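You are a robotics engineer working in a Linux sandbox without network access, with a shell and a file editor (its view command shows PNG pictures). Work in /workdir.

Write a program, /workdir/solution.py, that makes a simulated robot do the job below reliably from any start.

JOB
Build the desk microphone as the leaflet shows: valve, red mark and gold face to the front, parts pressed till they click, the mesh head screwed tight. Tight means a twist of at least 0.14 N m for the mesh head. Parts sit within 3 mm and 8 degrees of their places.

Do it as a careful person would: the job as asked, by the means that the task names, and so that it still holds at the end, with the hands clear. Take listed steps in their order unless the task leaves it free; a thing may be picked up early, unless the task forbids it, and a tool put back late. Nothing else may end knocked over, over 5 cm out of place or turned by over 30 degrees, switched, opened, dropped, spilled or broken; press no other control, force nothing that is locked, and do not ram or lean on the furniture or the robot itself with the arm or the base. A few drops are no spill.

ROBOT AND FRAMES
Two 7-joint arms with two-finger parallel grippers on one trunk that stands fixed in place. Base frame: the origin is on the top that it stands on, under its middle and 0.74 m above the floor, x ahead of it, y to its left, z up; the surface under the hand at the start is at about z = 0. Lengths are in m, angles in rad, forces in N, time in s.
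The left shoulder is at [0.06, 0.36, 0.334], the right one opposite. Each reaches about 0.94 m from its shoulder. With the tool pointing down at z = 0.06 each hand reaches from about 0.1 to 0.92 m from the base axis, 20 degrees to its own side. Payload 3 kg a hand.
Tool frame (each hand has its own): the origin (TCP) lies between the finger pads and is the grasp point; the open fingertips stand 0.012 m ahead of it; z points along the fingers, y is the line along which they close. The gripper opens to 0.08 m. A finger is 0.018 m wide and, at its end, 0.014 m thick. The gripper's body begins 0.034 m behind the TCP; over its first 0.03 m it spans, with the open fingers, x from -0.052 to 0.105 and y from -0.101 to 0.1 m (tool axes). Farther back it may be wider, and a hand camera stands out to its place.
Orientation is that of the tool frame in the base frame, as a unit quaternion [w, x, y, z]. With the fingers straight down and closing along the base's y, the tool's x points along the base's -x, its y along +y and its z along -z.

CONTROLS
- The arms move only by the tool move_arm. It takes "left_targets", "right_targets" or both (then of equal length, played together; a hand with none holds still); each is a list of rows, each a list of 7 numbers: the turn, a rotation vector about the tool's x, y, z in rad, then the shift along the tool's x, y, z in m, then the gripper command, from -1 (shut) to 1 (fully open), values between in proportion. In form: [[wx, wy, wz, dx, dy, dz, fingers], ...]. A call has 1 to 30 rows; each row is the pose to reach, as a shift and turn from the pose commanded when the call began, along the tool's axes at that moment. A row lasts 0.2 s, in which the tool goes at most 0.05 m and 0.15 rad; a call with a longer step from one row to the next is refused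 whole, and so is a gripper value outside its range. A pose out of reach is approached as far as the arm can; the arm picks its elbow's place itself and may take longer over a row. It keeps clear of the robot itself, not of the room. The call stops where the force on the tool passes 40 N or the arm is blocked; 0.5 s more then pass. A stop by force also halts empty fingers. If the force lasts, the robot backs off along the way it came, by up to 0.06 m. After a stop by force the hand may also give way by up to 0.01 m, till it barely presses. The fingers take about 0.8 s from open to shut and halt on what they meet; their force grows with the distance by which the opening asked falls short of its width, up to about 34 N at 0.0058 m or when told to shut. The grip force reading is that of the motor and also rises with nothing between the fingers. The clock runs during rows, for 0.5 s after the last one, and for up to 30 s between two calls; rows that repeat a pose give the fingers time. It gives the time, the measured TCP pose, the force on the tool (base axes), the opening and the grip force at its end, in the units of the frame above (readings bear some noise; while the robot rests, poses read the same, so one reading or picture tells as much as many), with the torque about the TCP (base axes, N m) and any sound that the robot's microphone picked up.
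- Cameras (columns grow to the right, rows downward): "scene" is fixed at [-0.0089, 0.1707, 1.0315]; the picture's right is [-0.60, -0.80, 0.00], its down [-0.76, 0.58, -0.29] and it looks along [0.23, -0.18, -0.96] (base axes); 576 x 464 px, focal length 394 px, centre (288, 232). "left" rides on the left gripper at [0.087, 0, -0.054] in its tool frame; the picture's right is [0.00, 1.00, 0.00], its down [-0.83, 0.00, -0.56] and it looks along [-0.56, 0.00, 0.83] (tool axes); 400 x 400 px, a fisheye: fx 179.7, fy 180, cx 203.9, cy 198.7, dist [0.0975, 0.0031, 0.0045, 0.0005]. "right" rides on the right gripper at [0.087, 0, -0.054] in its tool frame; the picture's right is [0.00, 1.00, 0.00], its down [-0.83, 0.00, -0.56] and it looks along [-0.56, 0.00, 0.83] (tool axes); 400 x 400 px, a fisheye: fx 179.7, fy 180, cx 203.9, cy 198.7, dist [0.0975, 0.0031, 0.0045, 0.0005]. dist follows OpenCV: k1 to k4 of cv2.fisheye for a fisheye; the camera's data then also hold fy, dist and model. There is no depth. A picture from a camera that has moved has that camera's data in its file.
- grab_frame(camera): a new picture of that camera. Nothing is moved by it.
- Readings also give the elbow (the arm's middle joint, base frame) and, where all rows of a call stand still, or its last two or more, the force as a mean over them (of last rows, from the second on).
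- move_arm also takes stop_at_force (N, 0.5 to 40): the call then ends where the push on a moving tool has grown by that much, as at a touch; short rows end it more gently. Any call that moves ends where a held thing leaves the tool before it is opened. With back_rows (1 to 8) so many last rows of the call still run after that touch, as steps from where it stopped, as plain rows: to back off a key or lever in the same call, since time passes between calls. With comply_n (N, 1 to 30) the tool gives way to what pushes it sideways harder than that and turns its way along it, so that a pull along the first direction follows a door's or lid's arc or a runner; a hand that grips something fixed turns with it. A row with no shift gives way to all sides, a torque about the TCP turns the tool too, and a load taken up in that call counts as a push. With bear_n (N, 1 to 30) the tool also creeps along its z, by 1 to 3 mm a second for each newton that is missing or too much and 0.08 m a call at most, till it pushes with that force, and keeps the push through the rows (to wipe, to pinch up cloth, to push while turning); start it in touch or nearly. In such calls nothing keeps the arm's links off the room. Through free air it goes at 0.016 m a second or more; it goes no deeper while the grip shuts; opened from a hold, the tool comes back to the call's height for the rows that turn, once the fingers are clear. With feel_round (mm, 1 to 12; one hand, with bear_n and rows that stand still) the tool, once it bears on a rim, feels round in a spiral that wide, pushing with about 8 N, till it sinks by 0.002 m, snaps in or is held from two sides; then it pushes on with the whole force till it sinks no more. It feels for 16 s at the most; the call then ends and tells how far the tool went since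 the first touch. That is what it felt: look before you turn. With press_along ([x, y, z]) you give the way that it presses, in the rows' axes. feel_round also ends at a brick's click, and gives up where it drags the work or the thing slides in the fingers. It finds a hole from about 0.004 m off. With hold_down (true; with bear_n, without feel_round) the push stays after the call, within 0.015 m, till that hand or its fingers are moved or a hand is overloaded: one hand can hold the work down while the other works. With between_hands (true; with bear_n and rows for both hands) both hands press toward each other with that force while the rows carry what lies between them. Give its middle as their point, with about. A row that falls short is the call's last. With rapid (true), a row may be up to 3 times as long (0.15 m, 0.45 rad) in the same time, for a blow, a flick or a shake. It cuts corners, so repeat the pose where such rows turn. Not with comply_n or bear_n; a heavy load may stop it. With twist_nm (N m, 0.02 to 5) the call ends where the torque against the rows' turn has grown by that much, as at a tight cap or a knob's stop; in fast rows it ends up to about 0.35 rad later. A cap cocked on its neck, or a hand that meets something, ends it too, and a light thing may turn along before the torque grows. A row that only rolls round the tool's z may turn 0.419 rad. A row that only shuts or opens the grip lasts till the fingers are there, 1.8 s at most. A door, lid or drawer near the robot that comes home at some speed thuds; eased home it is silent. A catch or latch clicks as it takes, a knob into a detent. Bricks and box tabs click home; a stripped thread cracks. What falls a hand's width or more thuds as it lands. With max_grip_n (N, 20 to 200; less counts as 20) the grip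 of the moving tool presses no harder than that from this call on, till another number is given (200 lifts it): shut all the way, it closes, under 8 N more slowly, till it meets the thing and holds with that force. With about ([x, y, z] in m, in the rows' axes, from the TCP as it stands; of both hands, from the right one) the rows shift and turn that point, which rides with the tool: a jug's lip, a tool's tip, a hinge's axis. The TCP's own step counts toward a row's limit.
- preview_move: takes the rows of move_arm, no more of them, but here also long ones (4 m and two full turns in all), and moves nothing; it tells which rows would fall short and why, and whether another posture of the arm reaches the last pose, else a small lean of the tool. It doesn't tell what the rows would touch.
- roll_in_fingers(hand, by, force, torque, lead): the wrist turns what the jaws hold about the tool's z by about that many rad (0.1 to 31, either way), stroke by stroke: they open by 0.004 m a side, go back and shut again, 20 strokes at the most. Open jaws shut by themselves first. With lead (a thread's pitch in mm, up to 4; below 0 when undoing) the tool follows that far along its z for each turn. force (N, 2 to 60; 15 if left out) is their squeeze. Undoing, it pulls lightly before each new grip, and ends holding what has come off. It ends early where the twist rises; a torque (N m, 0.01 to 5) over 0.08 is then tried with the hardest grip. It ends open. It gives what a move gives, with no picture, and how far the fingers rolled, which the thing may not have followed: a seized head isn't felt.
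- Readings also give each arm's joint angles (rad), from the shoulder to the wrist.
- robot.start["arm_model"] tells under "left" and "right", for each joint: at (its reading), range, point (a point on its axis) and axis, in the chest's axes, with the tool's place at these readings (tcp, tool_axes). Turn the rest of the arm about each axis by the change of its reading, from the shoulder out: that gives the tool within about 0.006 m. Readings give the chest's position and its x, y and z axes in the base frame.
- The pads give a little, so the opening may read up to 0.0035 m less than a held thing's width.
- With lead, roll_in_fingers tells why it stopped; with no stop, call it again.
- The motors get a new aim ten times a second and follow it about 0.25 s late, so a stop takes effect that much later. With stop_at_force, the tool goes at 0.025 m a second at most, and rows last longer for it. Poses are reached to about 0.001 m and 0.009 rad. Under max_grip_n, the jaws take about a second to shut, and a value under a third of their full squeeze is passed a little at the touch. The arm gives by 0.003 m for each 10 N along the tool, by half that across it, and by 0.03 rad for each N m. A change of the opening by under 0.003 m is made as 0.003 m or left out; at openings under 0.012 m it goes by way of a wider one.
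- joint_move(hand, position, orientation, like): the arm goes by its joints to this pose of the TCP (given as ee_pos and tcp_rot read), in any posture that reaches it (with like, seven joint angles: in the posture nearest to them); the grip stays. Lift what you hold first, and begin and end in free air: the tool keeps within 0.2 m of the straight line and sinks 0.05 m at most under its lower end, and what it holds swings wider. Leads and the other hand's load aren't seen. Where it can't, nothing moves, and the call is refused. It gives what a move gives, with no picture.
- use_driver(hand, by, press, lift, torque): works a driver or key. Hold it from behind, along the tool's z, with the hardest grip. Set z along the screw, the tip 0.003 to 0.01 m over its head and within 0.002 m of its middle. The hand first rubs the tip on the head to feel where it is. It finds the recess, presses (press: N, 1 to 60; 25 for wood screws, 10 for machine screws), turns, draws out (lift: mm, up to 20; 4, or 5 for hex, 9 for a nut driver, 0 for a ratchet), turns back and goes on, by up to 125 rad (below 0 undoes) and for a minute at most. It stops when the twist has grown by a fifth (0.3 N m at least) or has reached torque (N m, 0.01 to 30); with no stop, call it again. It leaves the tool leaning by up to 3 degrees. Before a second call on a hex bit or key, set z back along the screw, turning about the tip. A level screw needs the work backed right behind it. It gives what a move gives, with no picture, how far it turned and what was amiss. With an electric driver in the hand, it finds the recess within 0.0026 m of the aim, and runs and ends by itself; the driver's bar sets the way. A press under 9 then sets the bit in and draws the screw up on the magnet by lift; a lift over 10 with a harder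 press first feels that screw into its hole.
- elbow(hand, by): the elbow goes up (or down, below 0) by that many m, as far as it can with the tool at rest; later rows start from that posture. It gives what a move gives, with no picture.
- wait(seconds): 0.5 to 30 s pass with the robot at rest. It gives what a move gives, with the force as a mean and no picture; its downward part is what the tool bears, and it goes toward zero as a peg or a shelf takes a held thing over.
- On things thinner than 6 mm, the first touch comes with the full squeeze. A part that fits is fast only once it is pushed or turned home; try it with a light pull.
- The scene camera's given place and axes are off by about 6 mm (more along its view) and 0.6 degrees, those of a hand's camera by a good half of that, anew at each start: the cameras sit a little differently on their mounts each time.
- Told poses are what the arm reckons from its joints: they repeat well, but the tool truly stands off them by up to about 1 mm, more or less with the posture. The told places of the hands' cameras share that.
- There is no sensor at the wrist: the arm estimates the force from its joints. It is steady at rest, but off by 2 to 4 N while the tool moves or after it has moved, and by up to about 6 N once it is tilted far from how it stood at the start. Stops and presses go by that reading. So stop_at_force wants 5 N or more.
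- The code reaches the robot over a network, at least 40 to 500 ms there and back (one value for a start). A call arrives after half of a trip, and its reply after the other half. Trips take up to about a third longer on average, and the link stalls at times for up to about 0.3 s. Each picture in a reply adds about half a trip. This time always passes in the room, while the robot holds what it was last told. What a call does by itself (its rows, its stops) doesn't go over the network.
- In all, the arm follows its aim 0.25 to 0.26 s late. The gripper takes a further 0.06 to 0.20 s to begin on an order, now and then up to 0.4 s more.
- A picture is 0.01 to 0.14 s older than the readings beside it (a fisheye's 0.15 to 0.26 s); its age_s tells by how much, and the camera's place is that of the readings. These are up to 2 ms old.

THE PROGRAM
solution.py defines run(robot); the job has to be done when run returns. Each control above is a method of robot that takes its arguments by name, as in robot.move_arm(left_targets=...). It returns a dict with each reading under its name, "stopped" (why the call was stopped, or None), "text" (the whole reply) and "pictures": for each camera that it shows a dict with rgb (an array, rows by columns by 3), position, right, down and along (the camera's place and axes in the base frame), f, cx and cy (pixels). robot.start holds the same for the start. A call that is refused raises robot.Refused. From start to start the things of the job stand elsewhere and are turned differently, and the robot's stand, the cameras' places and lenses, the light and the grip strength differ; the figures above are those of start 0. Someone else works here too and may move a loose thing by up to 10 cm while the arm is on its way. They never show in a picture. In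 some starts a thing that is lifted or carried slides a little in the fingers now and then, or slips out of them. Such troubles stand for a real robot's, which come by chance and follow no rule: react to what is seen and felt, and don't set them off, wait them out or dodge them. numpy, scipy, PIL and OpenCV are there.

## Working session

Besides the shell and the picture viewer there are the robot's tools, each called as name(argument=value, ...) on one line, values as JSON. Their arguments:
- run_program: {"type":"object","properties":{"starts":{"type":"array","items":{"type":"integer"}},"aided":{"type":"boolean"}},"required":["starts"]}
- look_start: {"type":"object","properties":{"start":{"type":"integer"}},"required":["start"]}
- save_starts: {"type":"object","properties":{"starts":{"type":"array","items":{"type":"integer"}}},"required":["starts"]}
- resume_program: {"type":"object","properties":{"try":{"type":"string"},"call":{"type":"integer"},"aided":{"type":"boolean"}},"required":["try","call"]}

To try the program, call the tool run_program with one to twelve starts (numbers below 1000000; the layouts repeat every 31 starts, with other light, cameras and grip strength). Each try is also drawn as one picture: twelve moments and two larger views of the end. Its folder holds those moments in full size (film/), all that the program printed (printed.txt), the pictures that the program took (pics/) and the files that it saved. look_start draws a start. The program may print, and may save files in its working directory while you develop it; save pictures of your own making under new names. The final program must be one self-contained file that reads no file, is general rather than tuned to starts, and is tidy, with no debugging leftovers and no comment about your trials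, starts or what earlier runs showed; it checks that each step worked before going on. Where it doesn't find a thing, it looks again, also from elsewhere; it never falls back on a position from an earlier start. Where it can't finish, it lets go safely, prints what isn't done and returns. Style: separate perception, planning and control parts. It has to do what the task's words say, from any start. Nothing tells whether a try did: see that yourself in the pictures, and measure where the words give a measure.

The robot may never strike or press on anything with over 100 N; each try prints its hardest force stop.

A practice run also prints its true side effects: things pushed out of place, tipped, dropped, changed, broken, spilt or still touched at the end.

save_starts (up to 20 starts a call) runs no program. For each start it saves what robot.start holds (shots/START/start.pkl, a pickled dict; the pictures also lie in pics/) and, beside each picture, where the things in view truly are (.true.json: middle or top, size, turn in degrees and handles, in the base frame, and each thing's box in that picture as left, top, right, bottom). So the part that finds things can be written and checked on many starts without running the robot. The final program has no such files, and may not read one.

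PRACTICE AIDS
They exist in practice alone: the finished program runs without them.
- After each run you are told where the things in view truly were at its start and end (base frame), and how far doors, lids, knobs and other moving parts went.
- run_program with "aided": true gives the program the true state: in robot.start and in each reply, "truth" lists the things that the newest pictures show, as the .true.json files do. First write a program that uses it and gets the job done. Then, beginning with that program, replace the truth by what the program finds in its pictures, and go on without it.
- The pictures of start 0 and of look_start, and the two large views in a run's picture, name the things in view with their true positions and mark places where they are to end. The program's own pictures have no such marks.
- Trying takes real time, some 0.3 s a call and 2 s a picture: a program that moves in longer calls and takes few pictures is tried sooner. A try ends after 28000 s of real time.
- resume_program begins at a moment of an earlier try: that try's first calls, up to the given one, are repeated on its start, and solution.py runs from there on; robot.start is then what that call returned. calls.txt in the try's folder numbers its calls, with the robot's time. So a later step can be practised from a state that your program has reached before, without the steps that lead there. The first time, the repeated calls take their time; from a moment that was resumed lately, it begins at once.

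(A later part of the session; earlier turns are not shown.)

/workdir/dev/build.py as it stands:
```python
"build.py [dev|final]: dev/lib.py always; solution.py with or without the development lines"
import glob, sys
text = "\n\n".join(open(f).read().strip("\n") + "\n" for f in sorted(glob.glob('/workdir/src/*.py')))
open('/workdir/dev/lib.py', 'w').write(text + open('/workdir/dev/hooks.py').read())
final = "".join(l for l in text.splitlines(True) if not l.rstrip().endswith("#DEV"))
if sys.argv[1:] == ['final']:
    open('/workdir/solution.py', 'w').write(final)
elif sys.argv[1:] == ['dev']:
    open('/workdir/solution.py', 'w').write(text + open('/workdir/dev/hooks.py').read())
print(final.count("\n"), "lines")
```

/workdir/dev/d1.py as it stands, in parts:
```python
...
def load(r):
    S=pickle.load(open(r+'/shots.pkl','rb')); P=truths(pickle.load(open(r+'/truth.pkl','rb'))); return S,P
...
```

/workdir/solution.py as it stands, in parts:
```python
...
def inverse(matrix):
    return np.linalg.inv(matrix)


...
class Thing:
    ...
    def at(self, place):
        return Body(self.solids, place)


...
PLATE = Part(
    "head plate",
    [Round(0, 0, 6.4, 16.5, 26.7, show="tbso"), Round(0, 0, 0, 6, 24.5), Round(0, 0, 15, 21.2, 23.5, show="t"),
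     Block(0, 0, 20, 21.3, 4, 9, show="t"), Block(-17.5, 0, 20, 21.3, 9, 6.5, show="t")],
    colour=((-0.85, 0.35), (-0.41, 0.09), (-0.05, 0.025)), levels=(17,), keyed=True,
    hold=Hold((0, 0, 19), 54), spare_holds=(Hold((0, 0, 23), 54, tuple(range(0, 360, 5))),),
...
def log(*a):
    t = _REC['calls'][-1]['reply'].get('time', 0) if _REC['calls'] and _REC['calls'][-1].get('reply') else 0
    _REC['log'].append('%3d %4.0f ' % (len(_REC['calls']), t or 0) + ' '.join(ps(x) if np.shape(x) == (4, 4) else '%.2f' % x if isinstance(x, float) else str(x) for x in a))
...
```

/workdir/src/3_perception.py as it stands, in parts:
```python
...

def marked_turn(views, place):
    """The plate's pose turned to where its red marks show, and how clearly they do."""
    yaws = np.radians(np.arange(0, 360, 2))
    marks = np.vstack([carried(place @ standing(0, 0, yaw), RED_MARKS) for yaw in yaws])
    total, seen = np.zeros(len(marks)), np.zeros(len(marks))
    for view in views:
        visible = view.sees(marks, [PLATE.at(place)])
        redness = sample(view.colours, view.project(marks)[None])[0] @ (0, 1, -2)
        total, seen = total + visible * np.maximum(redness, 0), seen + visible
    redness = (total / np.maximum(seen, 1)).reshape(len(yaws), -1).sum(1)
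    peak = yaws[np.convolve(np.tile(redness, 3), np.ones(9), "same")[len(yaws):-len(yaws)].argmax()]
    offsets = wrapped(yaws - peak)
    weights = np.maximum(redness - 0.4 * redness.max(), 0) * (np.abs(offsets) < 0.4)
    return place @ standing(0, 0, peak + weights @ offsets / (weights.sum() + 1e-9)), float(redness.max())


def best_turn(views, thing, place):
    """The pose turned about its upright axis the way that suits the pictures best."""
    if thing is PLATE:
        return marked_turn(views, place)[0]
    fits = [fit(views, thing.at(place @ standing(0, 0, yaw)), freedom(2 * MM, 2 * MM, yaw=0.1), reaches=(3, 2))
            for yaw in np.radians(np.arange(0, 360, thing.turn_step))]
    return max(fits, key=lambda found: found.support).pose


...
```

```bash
def inverse(matrix):''')
open(p,'w').write(s)
E
cat > src/6_job.py <<'E'
# ======================================================================================
# The job
# ======================================================================================

LOOSE_PARTS = [SLEEVE, HEAD, PLATE, RING, FRAME, CAN, *KNOBS]  # the easiest to tell apart come first
SURE = 0.6  # a fit with this much support is taken for the thing

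# Stand-ins for what has not been found yet.
UNSEEN_PARTS = Body([Block(250, -50, 0, 85, 440, 880)])
UNSEEN_LEAFLET = Body([Block(560, 0, 0, 266, 380, 1200)])
UNSEEN_RACK = Body([Block(315, -400, 0, 180, 60, 220), *(solid.moved(standing(0.315, -0.255)) for solid in ROOM)])


class Bench:
    """What is known of the things on the bench."""

    def __init__(self):
        self.places = {}        # of the things that stand on the bench or in the rack
        self.fitted = {}        # poses of the parts on the microphone, in the foot's frame
        self.held = None
        self.foot_moved = False

    def place(self, thing):
        return self.places[FOOT] @ self.fitted[thing] if thing in self.fitted else self.places[thing]

    def seat(self, part):
        return self.places[FOOT] @ pose(np.array(part.seat) * MM)

    def shape(self, thing):
        """The thing as it now looks: the foot comes with the parts on it."""
        if thing is not FOOT:
            return thing
        return replace(FOOT, solids=FOOT.solids + [solid.moved(place) for part, place in self.fitted.items()
                                                   for solid in part.solids])

    def missing(self):
        return [FOOT] * self.foot_moved + [part for part in STEPS
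                                           if part not in (*self.places, *self.fitted, self.held)]

    def bodies(self, *without):
        left_out = (*without, *self.fitted) if FOOT in without else without
        return [thing.at(self.place(thing)) for thing in (*self.places, *self.fitted) if thing not in left_out]

    def surroundings(self, *without):
        room = Body(ROOM, self.places[RACK]) if RACK in self.places else UNSEEN_RACK
        return self.bodies(*without) + [Body([solid], room.pose) for solid in room.solids]

    def obstacles(self, *without):
        bodies = self.surroundings(*without)
        if LEAFLET not in self.places:
            bodies.append(UNSEEN_LEAFLET)
        if self.missing():
            bodies.append(UNSEEN_PARTS)
        if self.foot_moved:
            top = self.shape(FOOT).at(np.eye(4)).bounds()[1][2]
            bodies.append(Body([Round(0, 0, 0, top / MM, 160)], self.places[FOOT]))
        return bodies


class Pilot:
    """Takes the arms about, clear of everything on the bench."""

    def __init__(self, rig, bench):
        self.arms, self.bench = rig.arms, bench

    def space(self, arm):
        """The arm's room as things stand."""
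        other = self.arms[other_hand(arm.hand)]
        return Space(arm.hand, self.bench.obstacles(), other.joints, arm.opening, arm.load, arm.barred)

    def free_space(self, arm, gap, *without):
        """The room of the bare arm once it has the bench to itself."""
        return Space(arm.hand, self.bench.obstacles(*without), REST_POSTURE, gap, barred=arm.barred)

    def travel(self, arm, posture):
        path = self.space(arm).route(arm.joints, posture)
        stopped = arm.follow(path) if path else REFUSED
        if stopped:
            raise Trouble(f"the {arm.hand} arm did not get through: {stopped}")

    def rest(self, arm):
        if np.abs(arm.joints - REST_POSTURE).max() > 0.1:
            self.travel(arm, REST_POSTURE)

    def take_turn(self, arm):
        """Clears the bench for one arm."""
        self.rest(self.arms[other_hand(arm.hand)])

    def approach(self, arm, stroke):
        """Goes to the top of a stroke. One that cannot be got to is barred for later plans."""
        self.take_turn(arm)
        try:
            self.travel(arm, stroke.posture)
        except Trouble as trouble:
            if REFUSED in str(trouble):
                arm.barred.append(stroke.low)
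            raise

    def reach(self, arm, tool):
        """Goes to a tool pose if it is clear. Returns whether it got there."""
        stroke = best_stroke(self.space(arm), tool, 0, arm.joints, least=0)
        if stroke.posture is None:
            return False
        try:
            self.travel(arm, stroke.posture)
        except Trouble as trouble:
            log('TROUBLE', trouble)  #DEV
            return False
        return True


class Scout:
    """Finds the things with the hands' cameras and keeps the bench's record of them true."""

    OVERVIEWS = ({"right": (0.24, -0.22), "left": (0.24, 0.18)}, {"right": (0.27, -0.32), "left": (0.27, 0.02)})
    CALIBRATION_LOOKS = ((0.19, 0, 25, 20), (0.19, 70, 25, 25), (0.17, 140, 20, 15), (0.23, 70, 10, 5),
                         (0.17, -30, 35, 30), (0.2, 105, 15, 15), (0.2, 35, 30, 10), (0.22, -60, 20, 20))
    SEARCH_SPOTS = [np.array([x, y, 0.02]) for x in (0.16, 0.34) for y in (0.22, -0.04, -0.3)]

    def __init__(self, pilot):
        self.pilot, self.arms, self.bench = pilot, pilot.arms, pilot.bench

    def survey(self):
        """Measures both cameras and finds everything."""
        overviews = self.find_landmarks()
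        views = [view for arm in self.arms.values() for view in self.calibrate(arm)]
        views += [View(view.picture, arm.mount, view.blockers) for arm, view in overviews]
        if rack := search_rack(views, ROBOT_BODY):
            self.note_rack(rack.pose)
            log('rack', rack.pose, rack.support)  #DEV
        views = [view.behind(self.bench.bodies(RACK, *STEPS)) for view in views]
        for part in LOOSE_PARTS:
            self.locate(part, views)

    def note_rack(self, place):
        self.bench.places[RACK] = place
        self.bench.places.update({part: in_slot(part, place) for part in STEPS if part.slot})

    def find_landmarks(self):
        """Finds the foot, the leaflet and the rack from high above the bench. Returns the arms' views."""
        overviews = []
        for spots in self.OVERVIEWS:
            for hand, spot in spots.items():
                if self.pilot.reach(arm := self.arms[hand], tool_pose((*spot, 0.31), 0)):
                    overviews.append((arm, arm.look()))
            views = [view for _, view in overviews]
            foot, rack = search(views, FOOT, ROBOT_BODY), search_rack(views, ROBOT_BODY)
            leaflets = colour_peaks(views, LEAFLET, ROBOT_BODY, 1)
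            log('landmarks', *[x for f in (foot, rack) if f for x in (f.pose, f.support)], *(leaflets[0] if leaflets else ()))  #DEV
            if foot and rack and leaflets and min(foot.support, rack.support) > 0.4:
                self.bench.places.update({FOOT: foot.pose, LEAFLET: leaflets[0][1]})
                self.note_rack(rack.pose)
                return overviews
        raise Trouble("the foot, the rack or the leaflet is not to be seen")

    def calibrate(self, arm):
        """Measures how a hand's camera sits on its mount, from looks at the foot. Returns those views."""
        self.pilot.take_turn(arm)
        foot, views, pads = self.bench.places[FOOT], [], []
        side = -1 if arm.hand == "left" else 1
        for distance, heading, tilt, ahead in self.CALIBRATION_LOOKS:
            tool = look_pose(carried(foot, UP * 0.028), distance, side * heading, tilt, ahead)
            if len(views) < 5 and self.pilot.reach(arm, tool):
                views.append(arm.look())
                pads.append(Body(finger_pads(arm.gap), arm.tool))
        found = fit_mount(views, foot, pads) if len(views) >= 4 else None
        if found: log('calibrated', arm.hand, arm.mount @ found.mount, 'foot', found.pose, found.support, len(views))  #DEV
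        if not found or found.support < 0.72:
            raise Trouble(f"the {arm.hand} camera's views of the foot do not agree")
        arm.mount, self.bench.places[FOOT] = arm.mount @ found.mount, found.pose
        return [view.remounted(found.mount) for view in views]

    def peek(self, target, earlier):
        """A view of a point from above, away from where the earlier views were taken; None if out of reach."""
        options = []
        busy = [arm for arm in self.arms.values() if arm.load]
        for arm in busy or self.arms.values():
            space = Space(arm.hand, self.bench.obstacles(), REST_POSTURE, arm.opening, arm.load)
            for distance, heading, (tilt, ahead) in itertools.product(
                    (0.2, 0.3, 0.4), range(0, 360, 45), ((15, 15), (35, 20))):
                tool = look_pose(target, distance, heading, tilt, ahead)
                stroke = best_stroke(space, tool, 0, arm.joints, least=0)
                eye = carried(tool, CAMERA[:3, 3])
                repeats = sum(length(view.eye - eye) < 0.08 for view in earlier)
                if stroke.posture is not None and not any(
                        body.hides(target[None], eye, 0.01)[0] for body in ROBOT_BODY + self.bench.bodies(FOOT, *STEPS)):
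                    options.append((stroke.cost + 2 * repeats + 20 * distance, arm, tool))
        for _, arm, tool in sorted(options, key=lambda option: option[0])[:3]:
            self.pilot.take_turn(arm)
            if self.pilot.reach(arm, tool):
                return self.look(arm)
        return None

    def look(self, arm):
        """A view that knows what the held part hides."""
        view = arm.look()
        return view.behind([Body(arm.load.solids, arm.tool @ arm.load.pose)]) if arm.load else view

    def search(self, thing, views):
        """Looks for a thing all over the bench, and notes its place if that is sure. Returns the best fit."""
        found = search(views, self.bench.shape(thing), ROBOT_BODY + self.bench.surroundings(thing))
        log('search', thing.name, *((found.pose, found.support, found.colour) if found else ()))  #DEV
        if found and found.support >= SURE:
            self.bench.places[thing] = found.pose
            self.bench.foot_moved &= thing is not FOOT
        return found

    def locate(self, thing, views):
        """Finds a standing thing in the views, adding more views until it is sure."""
        for attempt in range(2 * len(self.SEARCH_SPOTS)):
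            found = self.search(thing, views) if views else None
            if found and found.support >= SURE:
                return
            target = carried(found.pose, UP * 0.03) if found and attempt % 2 == 0 else self.SEARCH_SPOTS[attempt // 2]
            if view := self.peek(target, views):
                views.append(view)
        raise Trouble(f"the {thing.name} is not to be seen")

    def locate_missing(self):
        views = []
        for thing in self.bench.missing():
            self.locate(thing, views)

    def check_things(self, view, target):
        """Refines the target's place and sees whether things near by still stand in theirs. Trouble if not."""
        moved = []
        for thing, place in self.bench.places.items():
            if thing not in (FOOT, *LOOSE_PARTS) or thing is not target and length(place[:3, 3] - view.eye) > 0.3:
                continue
            clear = view.behind(self.bench.bodies(thing) + [part.at(self.bench.place(part))
                                                            for part in self.bench.fitted if thing is FOOT])
            found = fit([clear], thing.at(place), freedom(2 * MM, 2 * MM, yaw=0.03 * thing.keyed))
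            in_sight = found.count >= 20 and clear.sees(carried(place, UP[None] * thing.levels[-1] * MM))[0]
            if thing is target or found.support < 0.5 and in_sight: log('   check', thing.name, found.pose, found.support, found.count)  #DEV
            if thing is target and found.support >= 0.5:
                self.bench.places[thing] = marked_turn([clear], found.pose)[0] if thing is PLATE else found.pose
            elif thing is target and found.count >= 12 or in_sight and found.support < 0.35:
                moved.append(thing)
        for thing in moved:
            if thing is FOOT:
                self.bench.foot_moved = True
            else:
                del self.bench.places[thing]
        for thing in moved:
            self.search(thing, [view])
        if moved:
            raise Trouble("no longer in its place: " + ", ".join(thing.name for thing in moved))

    def see_standing(self, arm, part):
        """Where a part stands that is about to be taken, by a fresh look."""
        view = arm.look()
        note('standing', part=part.name, hand=arm.hand, mount=arm.mount, place=self.bench.places[part])  #DEV
        self.check_things(view, part)
        place = self.bench.places[part]
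        if not part.slot:
            return place
        free = freedom(1.5 * MM, 1.5 * MM, pitch=0.005 + 0.6 * part.lean, axes=place)
        found = fit([view.behind(self.bench.bodies(part))], part.at(place @ pose(turn=(0, part.lean, 0))), free)
        log('   racked', found.pose, found.support, found.count)  #DEV
        if found.support < 0.3:
            raise Trouble(f"the {part.name} is not in the rack")
        return upright(found.pose, 6 * MM)

    def see_load(self, arm, view):
        """Notes where the held part sits in the fingers."""
        note('load', part=self.bench.held.name, hand=arm.hand, mount=arm.mount, held=arm.load.pose)  #DEV
        found = fit_held(view, arm.load, arm.tool)
        if found.support >= 0.35:
            arm.load = Body(arm.load.solids, found.pose)
        if self.bench.held is PLATE:
            place = arm.tool @ arm.load.pose
            turned, redness = marked_turn([view], place)
            log('   mark', inverse(place) @ turned, redness)  #DEV
            arm.load = PLATE.at(inverse(arm.tool) @ turned)

    def see_seat(self, arm, part):
        """Where the held part is to end, by a fresh look at it, at the foot and at the part that takes it."""
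        view = arm.look()
        self.see_load(arm, view)
        view = view.behind([part.at(arm.tool @ arm.load.pose)])
        self.check_things(view, FOOT)
        seat = self.bench.seat(part)
        if part.base:
            base = part.base.at(self.bench.place(part.base))
            found = fit([view.behind(self.bench.bodies(part.base))], base, freedom(0.6 * MM, 0.6 * MM), reaches=(3, 2, 1.5))
            log('   base', part.base.name, pose((found.pose - base.pose)[:3, 3]), found.support, found.count)  #DEV
            if found.support >= 0.5:
                seat = pose((found.pose - base.pose)[:3, 3]) @ seat
        return seat

    def see_fitted(self, arm, part):
        """Whether a part sits in its place on the microphone, as far as a fresh look shows."""
        view = arm.look().behind(self.bench.bodies(part))
        place = self.bench.place(part)
        found = fit([view], part.at(place), freedom(1 * MM, 1 * MM, 2 * MM, yaw=0.03 * part.keyed))
        log('after', inverse(self.bench.seat(part)) @ found.pose, found.support, found.count)  #DEV
        note('after', part=part.name, hand=arm.hand, mount=arm.mount, place=place)  #DEV
        return found.count < 30 or found.support >= 0.35 and length((found.pose - place)[:3, 3]) < 3 * MM


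class Fitter:
    """Takes one part at a time and presses it home."""

    PRESS_FORCES = (11, 15, 18, 21, 24, 27, 30)
    NEARLY_HOME = 3.5 * MM
    HEAD_DROP = 2.5 * MM  # the head is let go just above its thread, where it centres itself
    AWKWARD = 6           # a transfer that costs more is split in two if that is easier

    def __init__(self, scout):
        self.scout, self.pilot, self.bench = scout, scout.pilot, scout.bench
        self.arms = scout.arms
        self.arm = self.hold = self.source = None  # of the part that is held

    def install(self, part):
        """One try at fitting a part, from wherever the last try ended."""
        if self.arm and not self.holds_on():
            self.forget_load()
        self.scout.locate_missing()
        if not self.arm:
            self.fetch(part)
        self.set_in(part)

    # ---- taking

    def transfer(self, part, holds, source, target):
        """The best way to take a part at source and set it at target."""
        def spaces(arm, hold):
            taking = self.pilot.free_space(arm, pick_opening(hold))
            return taking, self.pilot.free_space(arm, release_opening(hold), part)

        return cheapest(plan_transfer(part, hold, source, target, [spaces(arm, hold) for arm in self.arms.values()])
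                        for hold in holds)

    def fetch(self, part):
        """Picks a part up for setting it in; out of a tight corner, by way of a free spot on the bench."""
        source, seat = self.bench.places[part], self.bench.seat(part)
        plan = self.transfer(part, [part.hold], source, seat)
        if plan.cost > self.AWKWARD and not part.slot:
            for spot in parking_spots(self.bench.obstacles(part), 3):
                parking = standing(*spot, yaw_of(seat))
                detour = self.transfer(part, [part.hold, *part.spare_holds], source, parking)
                if detour.cost + 3 < plan.cost and self.transfer(part, [part.hold], parking, seat).cost < self.AWKWARD:
                    self.pick(part, detour)
                    self.put_down([parking])
                    plan = self.transfer(part, [part.hold], parking, seat)
                    break
        if plan.hand is None:
            raise Trouble(f"neither hand can get at the {part.name}")
        self.pick(part, plan)

    def pick(self, part, plan):
        log('plan', part.name, plan.hand, 'cost', float(plan.cost), 'pitch %.0f' % -math.degrees(math.asin(plan.take.low[2, 0])), plan.take.posture.round(1), 'slack %.0f' % (plan.take.slack * 1000))  #DEV
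        arm, opening = self.arms[plan.hand], pick_opening(plan.hold)
        grip = inverse(self.bench.places[part]) @ plan.take.low
        arm.fingers(opening)
        self.pilot.approach(arm, plan.take)
        low = self.scout.see_standing(arm, part) @ grip
        if best_stroke(self.pilot.free_space(arm, opening), low, plan.take.height, least=-0.005).posture is None:
            raise Trouble(f"the {part.name} has to be taken another way")
        try:
            self.grasp(arm, part, plan.hold, grip, low)
        except Trouble:
            arm.fingers(opening)
            arm.move(raised(low, plan.take.height), 0.08)
            raise
        arm.rise(0.02, 0.04) or arm.move(raised(low, plan.take.height), 0.1)
        self.check_hold()

    def grasp(self, arm, part, hold, grip, low):
        if stopped := arm.move(raised(low, 0.03), 0.08) or arm.move(low, 0.025, stop_at_force=10):
            arm.barred.append(low)
            raise Trouble(f"the fingers did not get down to the {part.name}: {stopped}")
        place = self.scout.see_standing(arm, part)
        error = inverse(place @ grip) @ arm.tool
        log('at grip', error)  #DEV
        if length(error[:3, 3]) > 0.8 * MM or hold.flat and length(turn_of(error)) > 0.025:
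            arm.move(place @ grip @ inverse(arm.tool) @ arm.aim, 0.02)
        held = inverse(arm.tool) @ place
        if hold.flat:
            point = np.array(hold.point) * MM
            held = pose(carried(held, point), turn_of(inverse(grip))) @ pose(-point)
        held[1, 3] -= carried(held, np.array(hold.point) * MM)[1]
        arm.fingers(0, max_grip_n=200)
        log('gripped', 'gap %.1f' % (arm.gap * 1000), arm.reading('finger_force'), arm.reading('wrist_force'))  #DEV
        if not self.gap_fits(arm, hold):
            raise Trouble(f"the fingers missed the {part.name}")
        self.arm, self.hold, self.source = arm, hold, self.bench.places.pop(part)
        arm.load, self.bench.held = part.at(held), part

    @staticmethod
    def gap_fits(arm, hold):
        return max(0.4, hold.width - 5) < arm.gap / MM < hold.width + 2

    def holds_on(self):
        return self.gap_fits(self.arm, self.hold)

    def check_hold(self):
        if not self.holds_on():
            raise Trouble(f"the {self.bench.held.name} slipped out of the fingers")

    def forget_load(self):
        self.arm.load = None
        self.arm = self.hold = self.bench.held = None

    # ---- setting down

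    def stroke_to(self, target):
        arm, part = self.arm, self.bench.held
        space = self.pilot.free_space(arm, release_opening(self.hold))
        return plan_setting(part, arm.load.pose, target, space, arm.joints)

    def put_down(self, places=()):
        """Stands the held part at one of the places, or else where it came from or on a free spot."""
        arm, part = self.arm, self.bench.held
        spots = [] if part.slot else parking_spots(self.bench.obstacles(), 5)
        for place in [*places, self.source, *(standing(*spot, yaw_of(self.source)) for spot in spots)]:
            if (stroke := self.stroke_to(place)).posture is not None:
                self.pilot.approach(arm, stroke)
                self.check_hold()
                stood = stroke.low @ arm.load.pose
                self.scout.see_load(arm, arm.look())
                self.enter(part, stood @ inverse(arm.load.pose))
                self.bench.places[part] = stood
                return self.let_go(stroke.height)
        raise Trouble(f"there is no place to put the {part.name} down")

    def set_in(self, part):
        arm, rig = self.arm, self.arm.rig
        stroke = self.stroke_to(self.bench.seat(part))
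        if stroke.posture is None or self.hold is not part.hold:
            self.put_down()
            raise Trouble(f"the {part.name} has to be taken another way")
        self.pilot.approach(arm, stroke)
        home = stroke.low
        for height in (0.004, 0.003):
            self.check_hold()
            home = self.home(part, home)
            arm.settle(raised(home, part.entry * MM + height))
        log('before', inverse(raised(home, part.entry * MM + height)) @ arm.tool)  #DEV
        due = rig.latched + part.clicks
        try:
            if part is HEAD:
                self.cap(raised(home, self.HEAD_DROP))
            else:
                self.enter(part, home)
                self.press(part, home, due)
        except Trouble:
            arm.move(raised(home, stroke.height), 0.03, stop_at_force=25)
            raise
        self.bench.fitted[part] = inverse(self.bench.places[FOOT]) @ self.bench.seat(part)
        self.let_go(stroke.height + 0.01)
        if rig.latched < due or not self.scout.see_fitted(arm, part):
            raise Defect(f"the {part.name} did not stay in its place")

    def home(self, part, planned):
        """The tool pose at which the held part is home, turned about as planned if the part is round."""
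        yaw = yaw_of(planned @ self.arm.load.pose)
        seat = self.scout.see_seat(self.arm, part)
        return (seat if part.keyed else standing(*seat[:2, 3], yaw, seat[2, 3])) @ inverse(self.arm.load.pose)

    def height_over(self, home):
        return self.arm.tool[2, 3] - home[2, 3]

    def lower(self, home):
        """Lowers the held part until something bears it. Returns whether it is then nearly home."""
        arm = self.arm
        for _ in range(6):
            stopped = None
            for level, speed in ((0.008, 0.015), (-0.005, 0.008)):
                if not stopped and arm.aim[2, 3] > home[2, 3] + level:
                    stopped = arm.rise(home[2, 3] + level - arm.aim[2, 3], speed, stop_at_force=6)
            touch = self.height_over(home)
            log('touch %.1f' % (touch * 1000), arm.reading('wrist_force'), (arm.tool - home)[:2, 3] * 1000)  #DEV
            if stopped == FELL_SHORT:
                arm.barred.append(home)
                raise Trouble(stopped)
            if touch > self.NEARLY_HOME:
                arm.bear(9, rows=3, comply_n=2)
                log('borne %.1f' % (self.height_over(home) * 1000), arm.reading('wrist_force'), (arm.tool - home)[:2, 3] * 1000)  #DEV
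            if not self.NEARLY_HOME < self.height_over(home) < touch - 1.5 * MM:
                break
        return self.height_over(home) <= self.NEARLY_HOME

    def enter(self, part, home):
        """Gets the held part down into its place, trying ever farther aside while it meets a rim."""
        axes = (home @ self.arm.load.pose)[:3, :2]
        for offset in probe_offsets(part):
            aside = pose(axes @ offset) @ home
            if offset.any():
                self.arm.rise(0.005, 0.02)
                self.arm.settle(raised(aside, self.height_over(home)), 0.01)
            self.check_hold()
            if self.lower(home):
                return
        raise Trouble(f"the {part.name} does not go in")

    def press(self, part, home, due):
        """Presses ever harder until the latch clicks; a part that has none is pressed down firmly."""
        arm, rig = self.arm, self.arm.rig
        for force in self.PRESS_FORCES:
            if rig.latched >= due and (part.clicks or force > 15):
                return
            arm.bear(force, comply_n=3)
            log('bear %d %.1f' % (force, self.height_over(home) * 1000), arm.reading('wrist_force'), (arm.tool - home)[:2, 3] * 1000)  #DEV
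        if rig.latched < due:
            raise Trouble(f"the {part.name} does not click")

    def cap(self, above_thread):
        """Lowers the head over the capsule without leaning on anything: a sideways push unlatches the plate."""
        for _ in range(3):
            if not self.arm.move(above_thread, 0.012, stop_at_force=6):
                return
            log('cap stop %.1f' % (self.height_over(above_thread) * 1000), self.arm.reading('wrist_force'))  #DEV
            if self.height_over(above_thread) < 2 * MM:
                return
        raise Trouble("the mesh head does not go over the capsule")

    def let_go(self, rise):
        arm, opening = self.arm, release_opening(self.hold)
        arm.fingers(opening)
        self.forget_load()
        arm.rise(rise)


class HeadDriver:
    """Screws the head down with a light grip, the tool turning about the head's axis by the last joint alone.

    The plate under the head unlatches at a small sideways push, so the axis is measured first, the strokes
    are short, and the robot listens after every step.
    """

    GRIP_HEIGHT = 34.5 * MM
    OPENING = 0.062
    STROKE, STEP = 0.9, 0.15          # rad
    FREE_RUN = 17.6                   # the head turns freely for at least so long (rad)
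    LONGEST_RUN = 30
    LIGHT, FIRM = 6, 12               # grip forces (N)
    TIGHT, AMPLY_TIGHT = 0.14, 0.19   # N m

    def __init__(self, scout):
        self.scout, self.pilot, self.bench = scout, scout.pilot, scout.bench
        self.turned = 0.0
        self.slack_width = 0.053      # the opening at which the fingers just touch
        self.arm = self.sweep = self.middle = None
        self.offset = np.zeros(3)     # what the aim has to stand off for the tool to be on the axis

    def tighten(self):
        self.scout.locate_missing()
        seat = self.bench.seat(HEAD)
        self.sweep = cheapest(plan_sweep(self.pilot.free_space(arm, self.OPENING), carried(seat, UP * self.GRIP_HEIGHT),
                                         yaw_of(seat), self.STROKE / 2) for arm in self.pilot.arms.values())
        if self.sweep.hand is None:
            raise Trouble("neither hand can turn the mesh head")
        log('sweep', self.sweep.hand, self.sweep.stroke.posture.round(1), self.sweep.back, self.sweep.forth)  #DEV
        self.arm = arm = self.pilot.arms[self.sweep.hand]
        arm.fingers(self.OPENING + 0.008)
        self.pilot.approach(arm, self.sweep.stroke)
        self.scout.check_things(arm.look(), FOOT)
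        self.middle = self.sweep.stroke.low.copy()
        self.middle[:2, 3] = self.bench.seat(HEAD)[:2, 3]
        try:
            if stopped := arm.move(self.middle, 0.025, stop_at_force=8):
                raise Trouble(f"the fingers did not get round the mesh head: {stopped}")
            arm.fingers(self.OPENING)
            self.centre()
            self.screw()
            self.check_mark()
        finally:
            arm.fingers(self.OPENING + 0.008)
            arm.rise(self.sweep.stroke.height)

    @property
    def angle(self):
        return turn_of(inverse(self.middle) @ self.arm.tool)[2]

    def spin(self, angle):
        """Turns the tool to an angle from its middle pose."""
        like = spun(self.arm.hand, self.arm.joints, angle - self.angle)
        stopped = self.arm.swing(like, pose(self.offset) @ self.middle @ pose(turn=(0, 0, angle)))
        if stopped and "left the tool" not in stopped:
            raise Trouble(f"the hand does not turn: {stopped}")

    def spin_open(self, angle):
        """Turns the open hand, and learns from where it then stands."""
        self.spin(angle)
        self.offset = np.clip(self.offset - 0.4 * (self.arm.tool - self.middle)[:3, 3] * (1, 1, 0), -1.5 * MM, 1.5 * MM)

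    def centre(self):
        """Puts the tool's axis on the head's, as seen from three sides."""
        views = []
        for angle in (self.sweep.forth, -self.sweep.back, 0):
            self.spin_open(angle)
            views.append(self.arm.look())
            note('centre', hand=self.arm.hand, mount=self.arm.mount, middle=self.middle)  #DEV
        head = HEAD.at(raised(self.bench.seat(HEAD), -self.turned * HEAD_LEAD))
        found = fit(views, head, freedom(2 * MM, 2 * MM, 2 * MM), freedom(0.3 * MM, 0.3 * MM, 0.3 * MM))
        log('centre', inverse(head.pose) @ found.pose, found.support, found.mount, 'off', self.offset * 1000)  #DEV
        if found.support < 0.5 or found.pose[2, 3] > head.pose[2, 3] + 3 * MM:
            raise Trouble("the mesh head does not sit on its thread")
        self.middle[:2, 3] = found.pose[:2, 3]

    def screw(self):
        """Runs the head down in long strokes, then feels for the tight spot in ever shorter ones."""
        twists = [0.0, 0.0]
        while twists[-1] < self.AMPLY_TIGHT and min(twists[-2:]) < self.TIGHT:
            if self.turned > self.LONGEST_RUN:
                raise Defect("the mesh head does not get tight")
            if twists[-1] >= 0.06:
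                twists.append(self.stroke(0.09, self.FIRM))
            elif self.turned < self.FREE_RUN - 0.1:
                twists.append(self.stroke(min(self.STROKE, self.FREE_RUN - self.turned), self.LIGHT))
            else:
                twists.append(self.stroke(0.25, self.FIRM))

    def stroke(self, angle, force):
        """Grips, turns and lets go. Returns the twist that the head bore at the end."""
        arm, rig = self.arm, self.arm.rig
        latched = rig.latched
        self.spin_open(-angle / 2)
        p0 = (arm.tool - self.middle)[:2, 3] * 1000  #DEV
        arm.fingers(self.slack_width - force / GRIP_STIFFNESS, rows=3)
        f0 = arm.reading("finger_force")  #DEV
        self.slack_width += 0.4 * np.clip(arm.reading("finger_force") - force, -4, 4) / GRIP_STIFFNESS
        steps = math.ceil(angle / self.STEP - 0.01)
        for step in range(1, steps + 1):
            self.spin(angle * (step / steps - 0.5))
            self.turned += angle / steps
            if rig.latched < latched:
                self.spin(angle * ((step - 0.5) / steps - 0.5))
                break
        borne = arm.reading("moment")[2]
        p1, f1 = (arm.tool - self.middle)[:2, 3] * 1000, arm.reading("finger_force")  #DEV
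        arm.fingers(self.OPENING, rows=3)
        log('stroke %.2f to %.2f F %.0f>%.0f twist %.2f' % (angle, self.turned, f0, f1, borne - arm.reading("moment")[2]), p0.round(1), p1.round(1), 'w %.1f' % (self.slack_width * 1000), truth_of(rig, 'mesh head', 'head plate'))  #DEV
        if step < steps or rig.latched < latched:
            rig.call("wait", seconds=1)
            if rig.latched < latched:
                raise Defect("the head plate came unlatched")
            self.centre()
            return 0.0
        return borne - arm.reading("moment")[2]

    def check_mark(self):
        self.spin_open(0)
        view = self.arm.look().behind(self.bench.bodies(PLATE))
        place = self.bench.place(PLATE)
        turned, redness = marked_turn([view], place)
        log('mark', inverse(place) @ turned, redness)  #DEV
        note('mark', hand=self.arm.hand, mount=self.arm.mount, place=place)  #DEV


def persist(step, *arguments, tries=6):
    """Tries a step until it goes without trouble."""
    for tries_left in reversed(range(tries)):
        try:
            return step(*arguments)
        except Trouble as trouble:
            log('TROUBLE', trouble)  #DEV
            if not tries_left:
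                raise
            print(f"Trying again: {trouble}.")


def run(robot):
    rig = Rig(robot)
    pilot = Pilot(rig, Bench())
    scout = Scout(pilot)
    fitter = Fitter(scout)
    steps = [("find the parts", scout.survey)]
    for part in STEPS:
        steps.append((f"fit the {part.name}", partial(fitter.install, part)))
        if part is HEAD:
            steps.append(("screw the mesh head tight", HeadDriver(scout).tighten))
    try:
        while steps:
            log('-----', steps[0][0])  #DEV
            persist(steps[0][1])
            steps.pop(0)
        print("The microphone is built.")
    except (Trouble, Defect) as reason:
        log('GAVE UP', reason)  #DEV
        print(f"Stopped: {reason}. Not done: {', '.join(name for name, _ in steps)}.")
    with suppress(Trouble):
        if fitter.arm and fitter.holds_on():
            persist(fitter.put_down, tries=3)
    for arm in rig.arms.values():
        with suppress(Trouble):
            persist(pilot.rest, arm, tries=3)
E
python - <<'E'
p='/workdir/src/0_head.py'; s=open(p).read()
s=s.replace("from dataclasses import dataclass, field\nfrom functools import cached_property\n","from contextlib import suppress\nfrom dataclasses import dataclass, field, replace\nfrom functools import cached_property, partial\n")
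open(p,'w').write(s)
p='/workdir/src/5_control.py'; s=open(p).read()
s=s.replace('''class Rig:''','''class Defect(Exception):
    """The work is faulty in a way that another try would not mend."""


class Rig:''')
s=s.replace('''FELL_SHORT = "the pose is out of reach"
''','''FELL_SHORT = "the pose is out of reach"
GRIP_STIFFNESS = 34 / 0.0058  # N for each metre by which the opening asked falls short of the thing's width
''')
open(p,'w').write(s)
p='/workdir/src/2_kit.py'; s=open(p).read()
s=s.replace('''RED_MARKS =''','''HEAD_LEAD = 1.5 * MM / (2 * math.pi)  # how far the head sinks for each radian
RED_MARKS =''')
open(p,'w').write(s)
p='/workdir/src/4_planning.py'; s=open(p).read()
s=s.replace('''def parking_spots(''','''def probe_offsets(part):
    """Where to try a part that meets a rim, in its own axes: the board only has little play along its width."""
    if part is BOARD:
        return [np.array([x, y]) * MM for x in (0, 1.5, -1.5) for y in (0, 0.8, -0.8, 1.6, -1.6, 2.4, -2.4)]
    rings = [(radius, angle) for radius, step in ((0, 360), (1, 60), (2, 45)) for angle in range(0, 360, step)]
    return [carried(standing(0, 0, math.radians(angle)), np.array([radius * MM, 0, 0]))[:2] for radius, angle in rings]


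def parking_spots(''')
open(p,'w').write(s)
p='/workdir/src/3_perception.py'; s=open(p).read()
s=s.replace('''        self.told = pose(picture["position"], Rotation.from_matrix(axes).as_rotvec())
        self.picture, self.pose, self.blockers = picture, self.told @ mount, list(blockers)
''','''        self.pose = pose(picture["position"], Rotation.from_matrix(axes).as_rotvec()) @ mount
        self.picture, self.mount, self.blockers = picture, mount, list(blockers)
''')
s=s.replace('''    @cached_property
    def colours(self):''','''    def remounted(self, correction):
        return View(self.picture, self.mount @ correction, self.blockers)

    @cached_property
    def colours(self):''')
s=s.replace('''def colour_map(views, thing):''','''def fit_mount(views, foot, pads):
    """Fits the foot and the camera's mount together, to views from several sides and the finger pads in them."""
    free, loose = freedom(4 * MM, 4 * MM, yaw=0.03), freedom(4 * MM, 4 * MM, 4 * MM, 0.007, 0.007, 0.007)
    mount = np.eye(4)
    for solids, reaches, known in ((FOOT.solids[:1], (12, 8, 6, 4, 3), []), (FOOT.solids, (3, 2, 1.5, 1.5), []),
                                   (FOOT.solids, (4, 3, 2, 1.5, 1.5), pads)):
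        marks = [(View(view.picture, view.mount @ mount), body) for view, body in zip(views, known)]
        found = fit([view.remounted(mount) for view in views], Body(solids, foot), free, loose, reaches, marks)
        foot, mount = found.pose, mount @ found.mount
    return replace(found, mount=mount)


def colour_map(views, thing):''')
open(p,'w').write(s)
p='/workdir/dev/hooks.py'; s=open(p).read()
s=s.replace('''def _pack(reply):''','''def truth_of(rig, *names):
    return ' '.join('%s %s/%.0f/%s' % (t['name'][-5:], t['yaw'], t['foot_top_z'][0] * 1000, t.get('tilt')) for t in rig.readings.get('truth') or () if t['name'] in names)
def _pack(reply):''')
open(p,'w').write(s)
E
python dev/build.py dev; python -m pyflakes solution.py 2>/dev/null | head; cd dev; python - <<'E'
from rec import *
R=Rec('016_start33')
print([ (c['name'], 'truth' in c.get('reply',{}), len(c.get('reply',{}).get('truth') or ())) for c in R.calls[224:234]])
for n in R.find('standing','head plate')+R.find('load','head plate')+R.find('after','head plate'):
    v=R.view(n['call'],n['mount']); pl=n.get('place')
    if pl is None: pl=R.tool(n['call'],n['hand'])@n['held']
    f=fit([v],PLATE.at(pl),freedom(.002,.002,yaw=.03))
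    T,red=marked_turn([v],f.pose); print(n['kind'],ps(pl),ps(f.pose),ps(T),red,[(t['yaw']+90) for t in R.reply(n['call']).get('truth',[]) if t['name']=='head plate'])
E
```

```text
1957 lines
[('joint_move', True, 14), ('wait', True, 14), ('grab_frame', True, 14), ('move_arm', True, 14), ('move_arm', True, 14), ('wait', True, 14), ('grab_frame', True, 14), ('move_arm', True, 14), ('move_arm', True, 14), ('move_arm', True, 14)]
standing [ 252.53 -339.14    0.  ] [  0.     0.   -16.85] [ 252.67 -339.49    0.  ] [  0.     0.   -17.69] [ 252.67 -339.49    0.  ] [  0.     0.   -22.12] 3.2071852684020996 [-23.0]
standing [ 252.67 -339.49    0.  ] [  0.     0.   -17.69] [ 252.75 -339.48    0.  ] [  0.     0.   -20.51] [ 252.75 -339.48    0.  ] [  0.     0.   -21.96] 3.2359613180160522 [-23.0]
load [243.74 -67.59 150.3 ] [  0.27   0.08 -25.07] [245.13 -66.38 150.3 ] [  0.27   0.08 -24.95] [245.13 -66.38 150.3 ] [  0.27   0.08 -25.72] 3.2884397506713867 [-27.0]
load [243.72 -66.55 129.7 ] [  0.11   0.07 -21.7 ] [245.41 -65.45 129.7 ] [  0.11   0.07 -21.68] [245.41 -65.45 129.7 ] [  0.11   0.07 -22.33] 3.179301619529724 [-23.0]
after [243.17 -66.23 120.  ] [  0.     0.   -21.84] [243.41 -66.31 120.  ] [  0.     0.   -22.58] [243.41 -66.31 120.  ] [  0.    0.  -23.1] 3.7173471450805664 [-23.0]
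```

```bash
cd /workdir && python - <<'E'
p='/workdir/src/3_perception.py'; s=open(p).read()
s=s.replace('''def marked_turn(views, place):
    """The plate's pose turned to where its red marks show, and how clearly they do."""''','''def marked_turn(views, place):
    """The plate's pose turned to where its red marks show, or None if they do not."""''')
s=s.replace('''    peak = yaws[np.convolve''','''    log('   redness', float(redness.max()))  #DEV
    if redness.max() < 0.8:
        return None
    peak = yaws[np.convolve''')
s=s.replace('''(weights.sum() + 1e-9)), float(redness.max())
''','''(weights.sum() + 1e-9))
''')
s=s.replace('''        return marked_turn(views, place)[0]
''','''        return place if (turned := marked_turn(views, place)) is None else turned
''')
open(p,'w').write(s)
p='/workdir/src/6_job.py'; s=open(p).read()
s=s.replace("marked_turn([clear], found.pose)[0] if thing is PLATE else found.pose","best_turn([clear], thing, found.pose) if thing is PLATE else found.pose")
s=s.replace('''            place = arm.tool @ arm.load.pose
            turned, redness = marked_turn([view], place)
            log('   mark', inverse(place) @ turned, redness)  #DEV
            arm.load = PLATE.at(inverse(arm.tool) @ turned)
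''','''            arm.load = PLATE.at(inverse(arm.tool) @ best_turn([view], PLATE, arm.tool @ arm.load.pose))
''')
s=s.replace('''        turned, redness = marked_turn([view], place)
        log('mark', inverse(place) @ turned, redness)  #DEV
''','''        turned = best_turn([view], PLATE, place)
        log('mark', inverse(place) @ turned)  #DEV
''')
open(p,'w').write(s)
E
python dev/build.py dev; python -c "
import ast,sys
ast.parse(open('solution.py').read()); import solution"
```

```text
1957 lines
```

run_program(starts=[64,71,87], aided=true)

```text
start 64: the program ran to its end; ended at 1022 s after 817 calls; force stops 0; side effects: none; picture: runs/044_start64/film.png
truly, at the start (base frame, m): microphone foot middle [0.232, -0.063, 0.025], turned -112.0 degrees; damper ring middle [0.224, 0.118, 0.005], turned -101.0 degrees; green amplifier board middle [0.32, -0.21, 0.036], turned -90.0 degrees; body sleeve middle [0.341, 0.292, 0.035], turned -88.0 degrees; transformer can middle [0.291, 0.108, 0.016], turned -114.0 degrees; microphone frame middle [0.178, -0.22, 0.041], turned -95.0 degrees; glass valve middle [0.315, -0.275, 0.038], turned -90.0 degrees; head plate middle [0.253, -0.341, 0.011], turned -113.0 degrees; gold capsule middle [0.315, -0.33, 0.037], turned -90.0 degrees; mesh head middle [0.143, 0.101, 0.032], turned -73.0 degrees; cream knob middle [0.338, 0.09, 0.009], turned -83.0 degrees; cream knob middle [0.176, 0.263, 0.009], turned -79.0 degrees; pop screen middle [0.315, -0.405, 0.091], turned -90.0 degrees; microphone leaflet middle [0.5, -0.018, 0.133], turned -100.0 degrees
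truly, at the end (base frame, m): microphone foot middle [0.232, -0.063, 0.025], turned -112.0 degrees; damper ring middle [0.243, -0.067, 0.033], turned -93.0 degrees; green amplifier board middle [0.354, -0.103, 0.004], turned -93.0 degrees; body sleeve middle [0.341, 0.292, 0.035], turned -88.0 degrees; transformer can middle [0.287, -0.027, 0.045], turned -106.0 degrees; microphone frame middle [0.243, -0.067, 0.079], turned -112.0 degrees; glass valve middle [0.315, -0.275, 0.038], turned -90.0 degrees; head plate middle [0.253, -0.341, 0.011], turned -113.0 degrees; gold capsule middle [0.315, -0.33, 0.037], turned -90.0 degrees; mesh head middle [0.143, 0.101, 0.032], turned -73.0 degrees; cream knob middle [0.338, 0.09, 0.009], turned -83.0 degrees; cream knob middle [0.176, 0.263, 0.009], turned -79.0 degrees; pop screen middle [0.315, -0.405, 0.091], turned -90.0 degrees
Trying again: the green board does not go in.
Trying again: the green board does not go in.
Trying again: the green board does not go in.
Trying again: the green board does not go in.
Trying again: the green board does not go in.
Stopped: the green board does not go in. Not done: fit the green board, fit the glass valve, fit the body sleeve, fit the head plate, fit the gold capsule, fit the mesh head, screw the mesh head tight, fit the left knob, fit the right knob, fit the pop screen.

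start 71: the program ran to its end; ended at 304 s after 205 calls; force stops 0; side effects: vm board is still touched; picture: runs/044_start71/film.png
truly, at the start (base frame, m): microphone foot middle [0.247, -0.082, 0.025], turned -92.0 degrees; damper ring middle [0.221, 0.07, 0.005], turned -90.0 degrees; green amplifier board middle [0.32, -0.21, 0.036], turned -90.0 degrees; body sleeve middle [0.332, 0.309, 0.035], turned -115.0 degrees; transformer can middle [0.285, 0.078, 0.016], turned -106.0 degrees; microphone frame middle [0.128, -0.164, 0.041], turned -103.0 degrees; glass valve middle [0.315, -0.275, 0.038], turned -90.0 degrees; head plate middle [0.252, -0.234, 0.011], turned -62.0 degrees; gold capsule middle [0.315, -0.33, 0.037], turned -90.0 degrees; mesh head middle [0.144, 0.108, 0.032], turned -118.0 degrees; cream knob middle [0.297, 0.129, 0.009], turned -79.0 degrees; cream knob middle [0.243, 0.221, 0.009], turned -117.0 degrees; pop screen middle [0.315, -0.405, 0.091], turned -90.0 degrees; microphone leaflet middle [0.563, 0.107, 0.133], turned -86.0 degrees
truly, at the end (base frame, m): microphone foot middle [0.248, -0.082, 0.025], turned -92.0 degrees; damper ring middle [0.259, -0.082, 0.033], turned -91.0 degrees; green amplifier board middle [0.519, 0.411, 0.642], turned 3.0 degrees; body sleeve middle [0.332, 0.309, 0.035], turned -115.0 degrees; transformer can middle [0.287, -0.029, 0.045], turned -107.0 degrees; microphone frame middle [0.26, -0.082, 0.079], turned -91.0 degrees; glass valve middle [0.315, -0.275, 0.038], turned -90.0 degrees; head plate middle [0.252, -0.234, 0.011], turned -62.0 degrees; gold capsule middle [0.315, -0.33, 0.037], turned -90.0 degrees; mesh head middle [0.144, 0.108, 0.032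], turned -118.0 degrees; cream knob middle [0.297, 0.129, 0.009], turned -79.0 degrees; cream knob middle [0.243, 0.221, 0.009], turned -117.0 degrees; pop screen middle [0.315, -0.405, 0.091], turned -90.0 degrees
Trying again: no longer in its place: left knob.
Trying again: no longer in its place: left knob.
Trying again: no longer in its place: left knob.
Trying again: no longer in its place: left knob.
Trying again: no longer in its place: left knob.
Stopped: no longer in its place: left knob. Not done: fit the green board, fit the glass valve, fit the body sleeve, fit the head plate, fit the gold capsule, fit the mesh head, screw the mesh head tight, fit the left knob, fit the right knob, fit the pop screen.
Trying again: there is no place to put the green board down.
Trying again: there is no place to put the green board down.

start 87: the program ran to its end; ended at 581 s after 437 calls; force stops 0; side effects: none; picture: runs/044_start87/film.png
truly, at the start (base frame, m): microphone foot middle [0.265, -0.094, 0.025], turned -84.0 degrees; damper ring middle [0.093, -0.064, 0.005], turned -88.0 degrees; green amplifier board middle [0.32, -0.26, 0.036], turned -90.0 degrees; body sleeve middle [0.173, 0.254, 0.035], turned -122.0 degrees; transformer can middle [0.432, -0.089, 0.016], turned -79.0 degrees; microphone frame middle [0.098, -0.224, 0.041], turned -108.0 degrees; glass valve middle [0.315, -0.325, 0.038], turned -90.0 degrees; head plate middle [0.197, -0.348, 0.011], turned -92.0 degrees; gold capsule middle [0.315, -0.38, 0.037], turned -90.0 degrees; mesh head middle [0.114, 0.048, 0.032], turned -95.0 degrees; cream knob middle [0.295, 0.06, 0.009], turned -98.0 degrees; cream knob middle [0.244, 0.19, 0.009], turned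 -72.0 degrees; pop screen middle [0.315, -0.455, 0.091], turned -90.0 degrees; microphone leaflet middle [0.589, -0.058, 0.133], turned -95.0 degrees
truly, at the end (base frame, m): microphone foot middle [0.265, -0.094, 0.025], turned -84.0 degrees; damper ring middle [0.277, -0.093, 0.033], turned -68.0 degrees; green amplifier board middle [0.286, -0.092, 0.089], turned -84.0 degrees; body sleeve middle [0.173, 0.254, 0.035], turned -122.0 degrees; transformer can middle [0.297, -0.037, 0.045], turned -58.0 degrees; microphone frame middle [0.277, -0.093, 0.079], turned -84.0 degrees; glass valve middle [0.322, -0.337, 0.029], turned -151.0 degrees; head plate middle [0.197, -0.348, 0.011], turned -92.0 degrees; gold capsule middle [0.315, -0.38, 0.037], turned -90.0 degrees; mesh head middle [0.114, 0.048, 0.032], turned -95.0 degrees; cream knob middle [0.295, 0.06, 0.009], turned -98.0 degrees; cream knob middle [0.244, 0.19, 0.009], turned -72.0 degrees; pop screen middle [0.315, -0.455, 0.091], turned -90.0 degrees
Trying again: no longer in its place: left knob.
Trying again: no longer in its place: left knob.
Trying again: the glass valve does not go in.
Trying again: the glass valve does not click.
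Trying again: the glass valve does not click.
Trying again: the glass valve does not click.
Trying again: the glass valve does not click.
Stopped: the glass valve does not click. Not done: fit the glass valve, fit the body sleeve, fit the head plate, fit the gold capsule, fit the mesh head, screw the mesh head tight, fit the left knob, fit the right knob, fit the pop screen.
```

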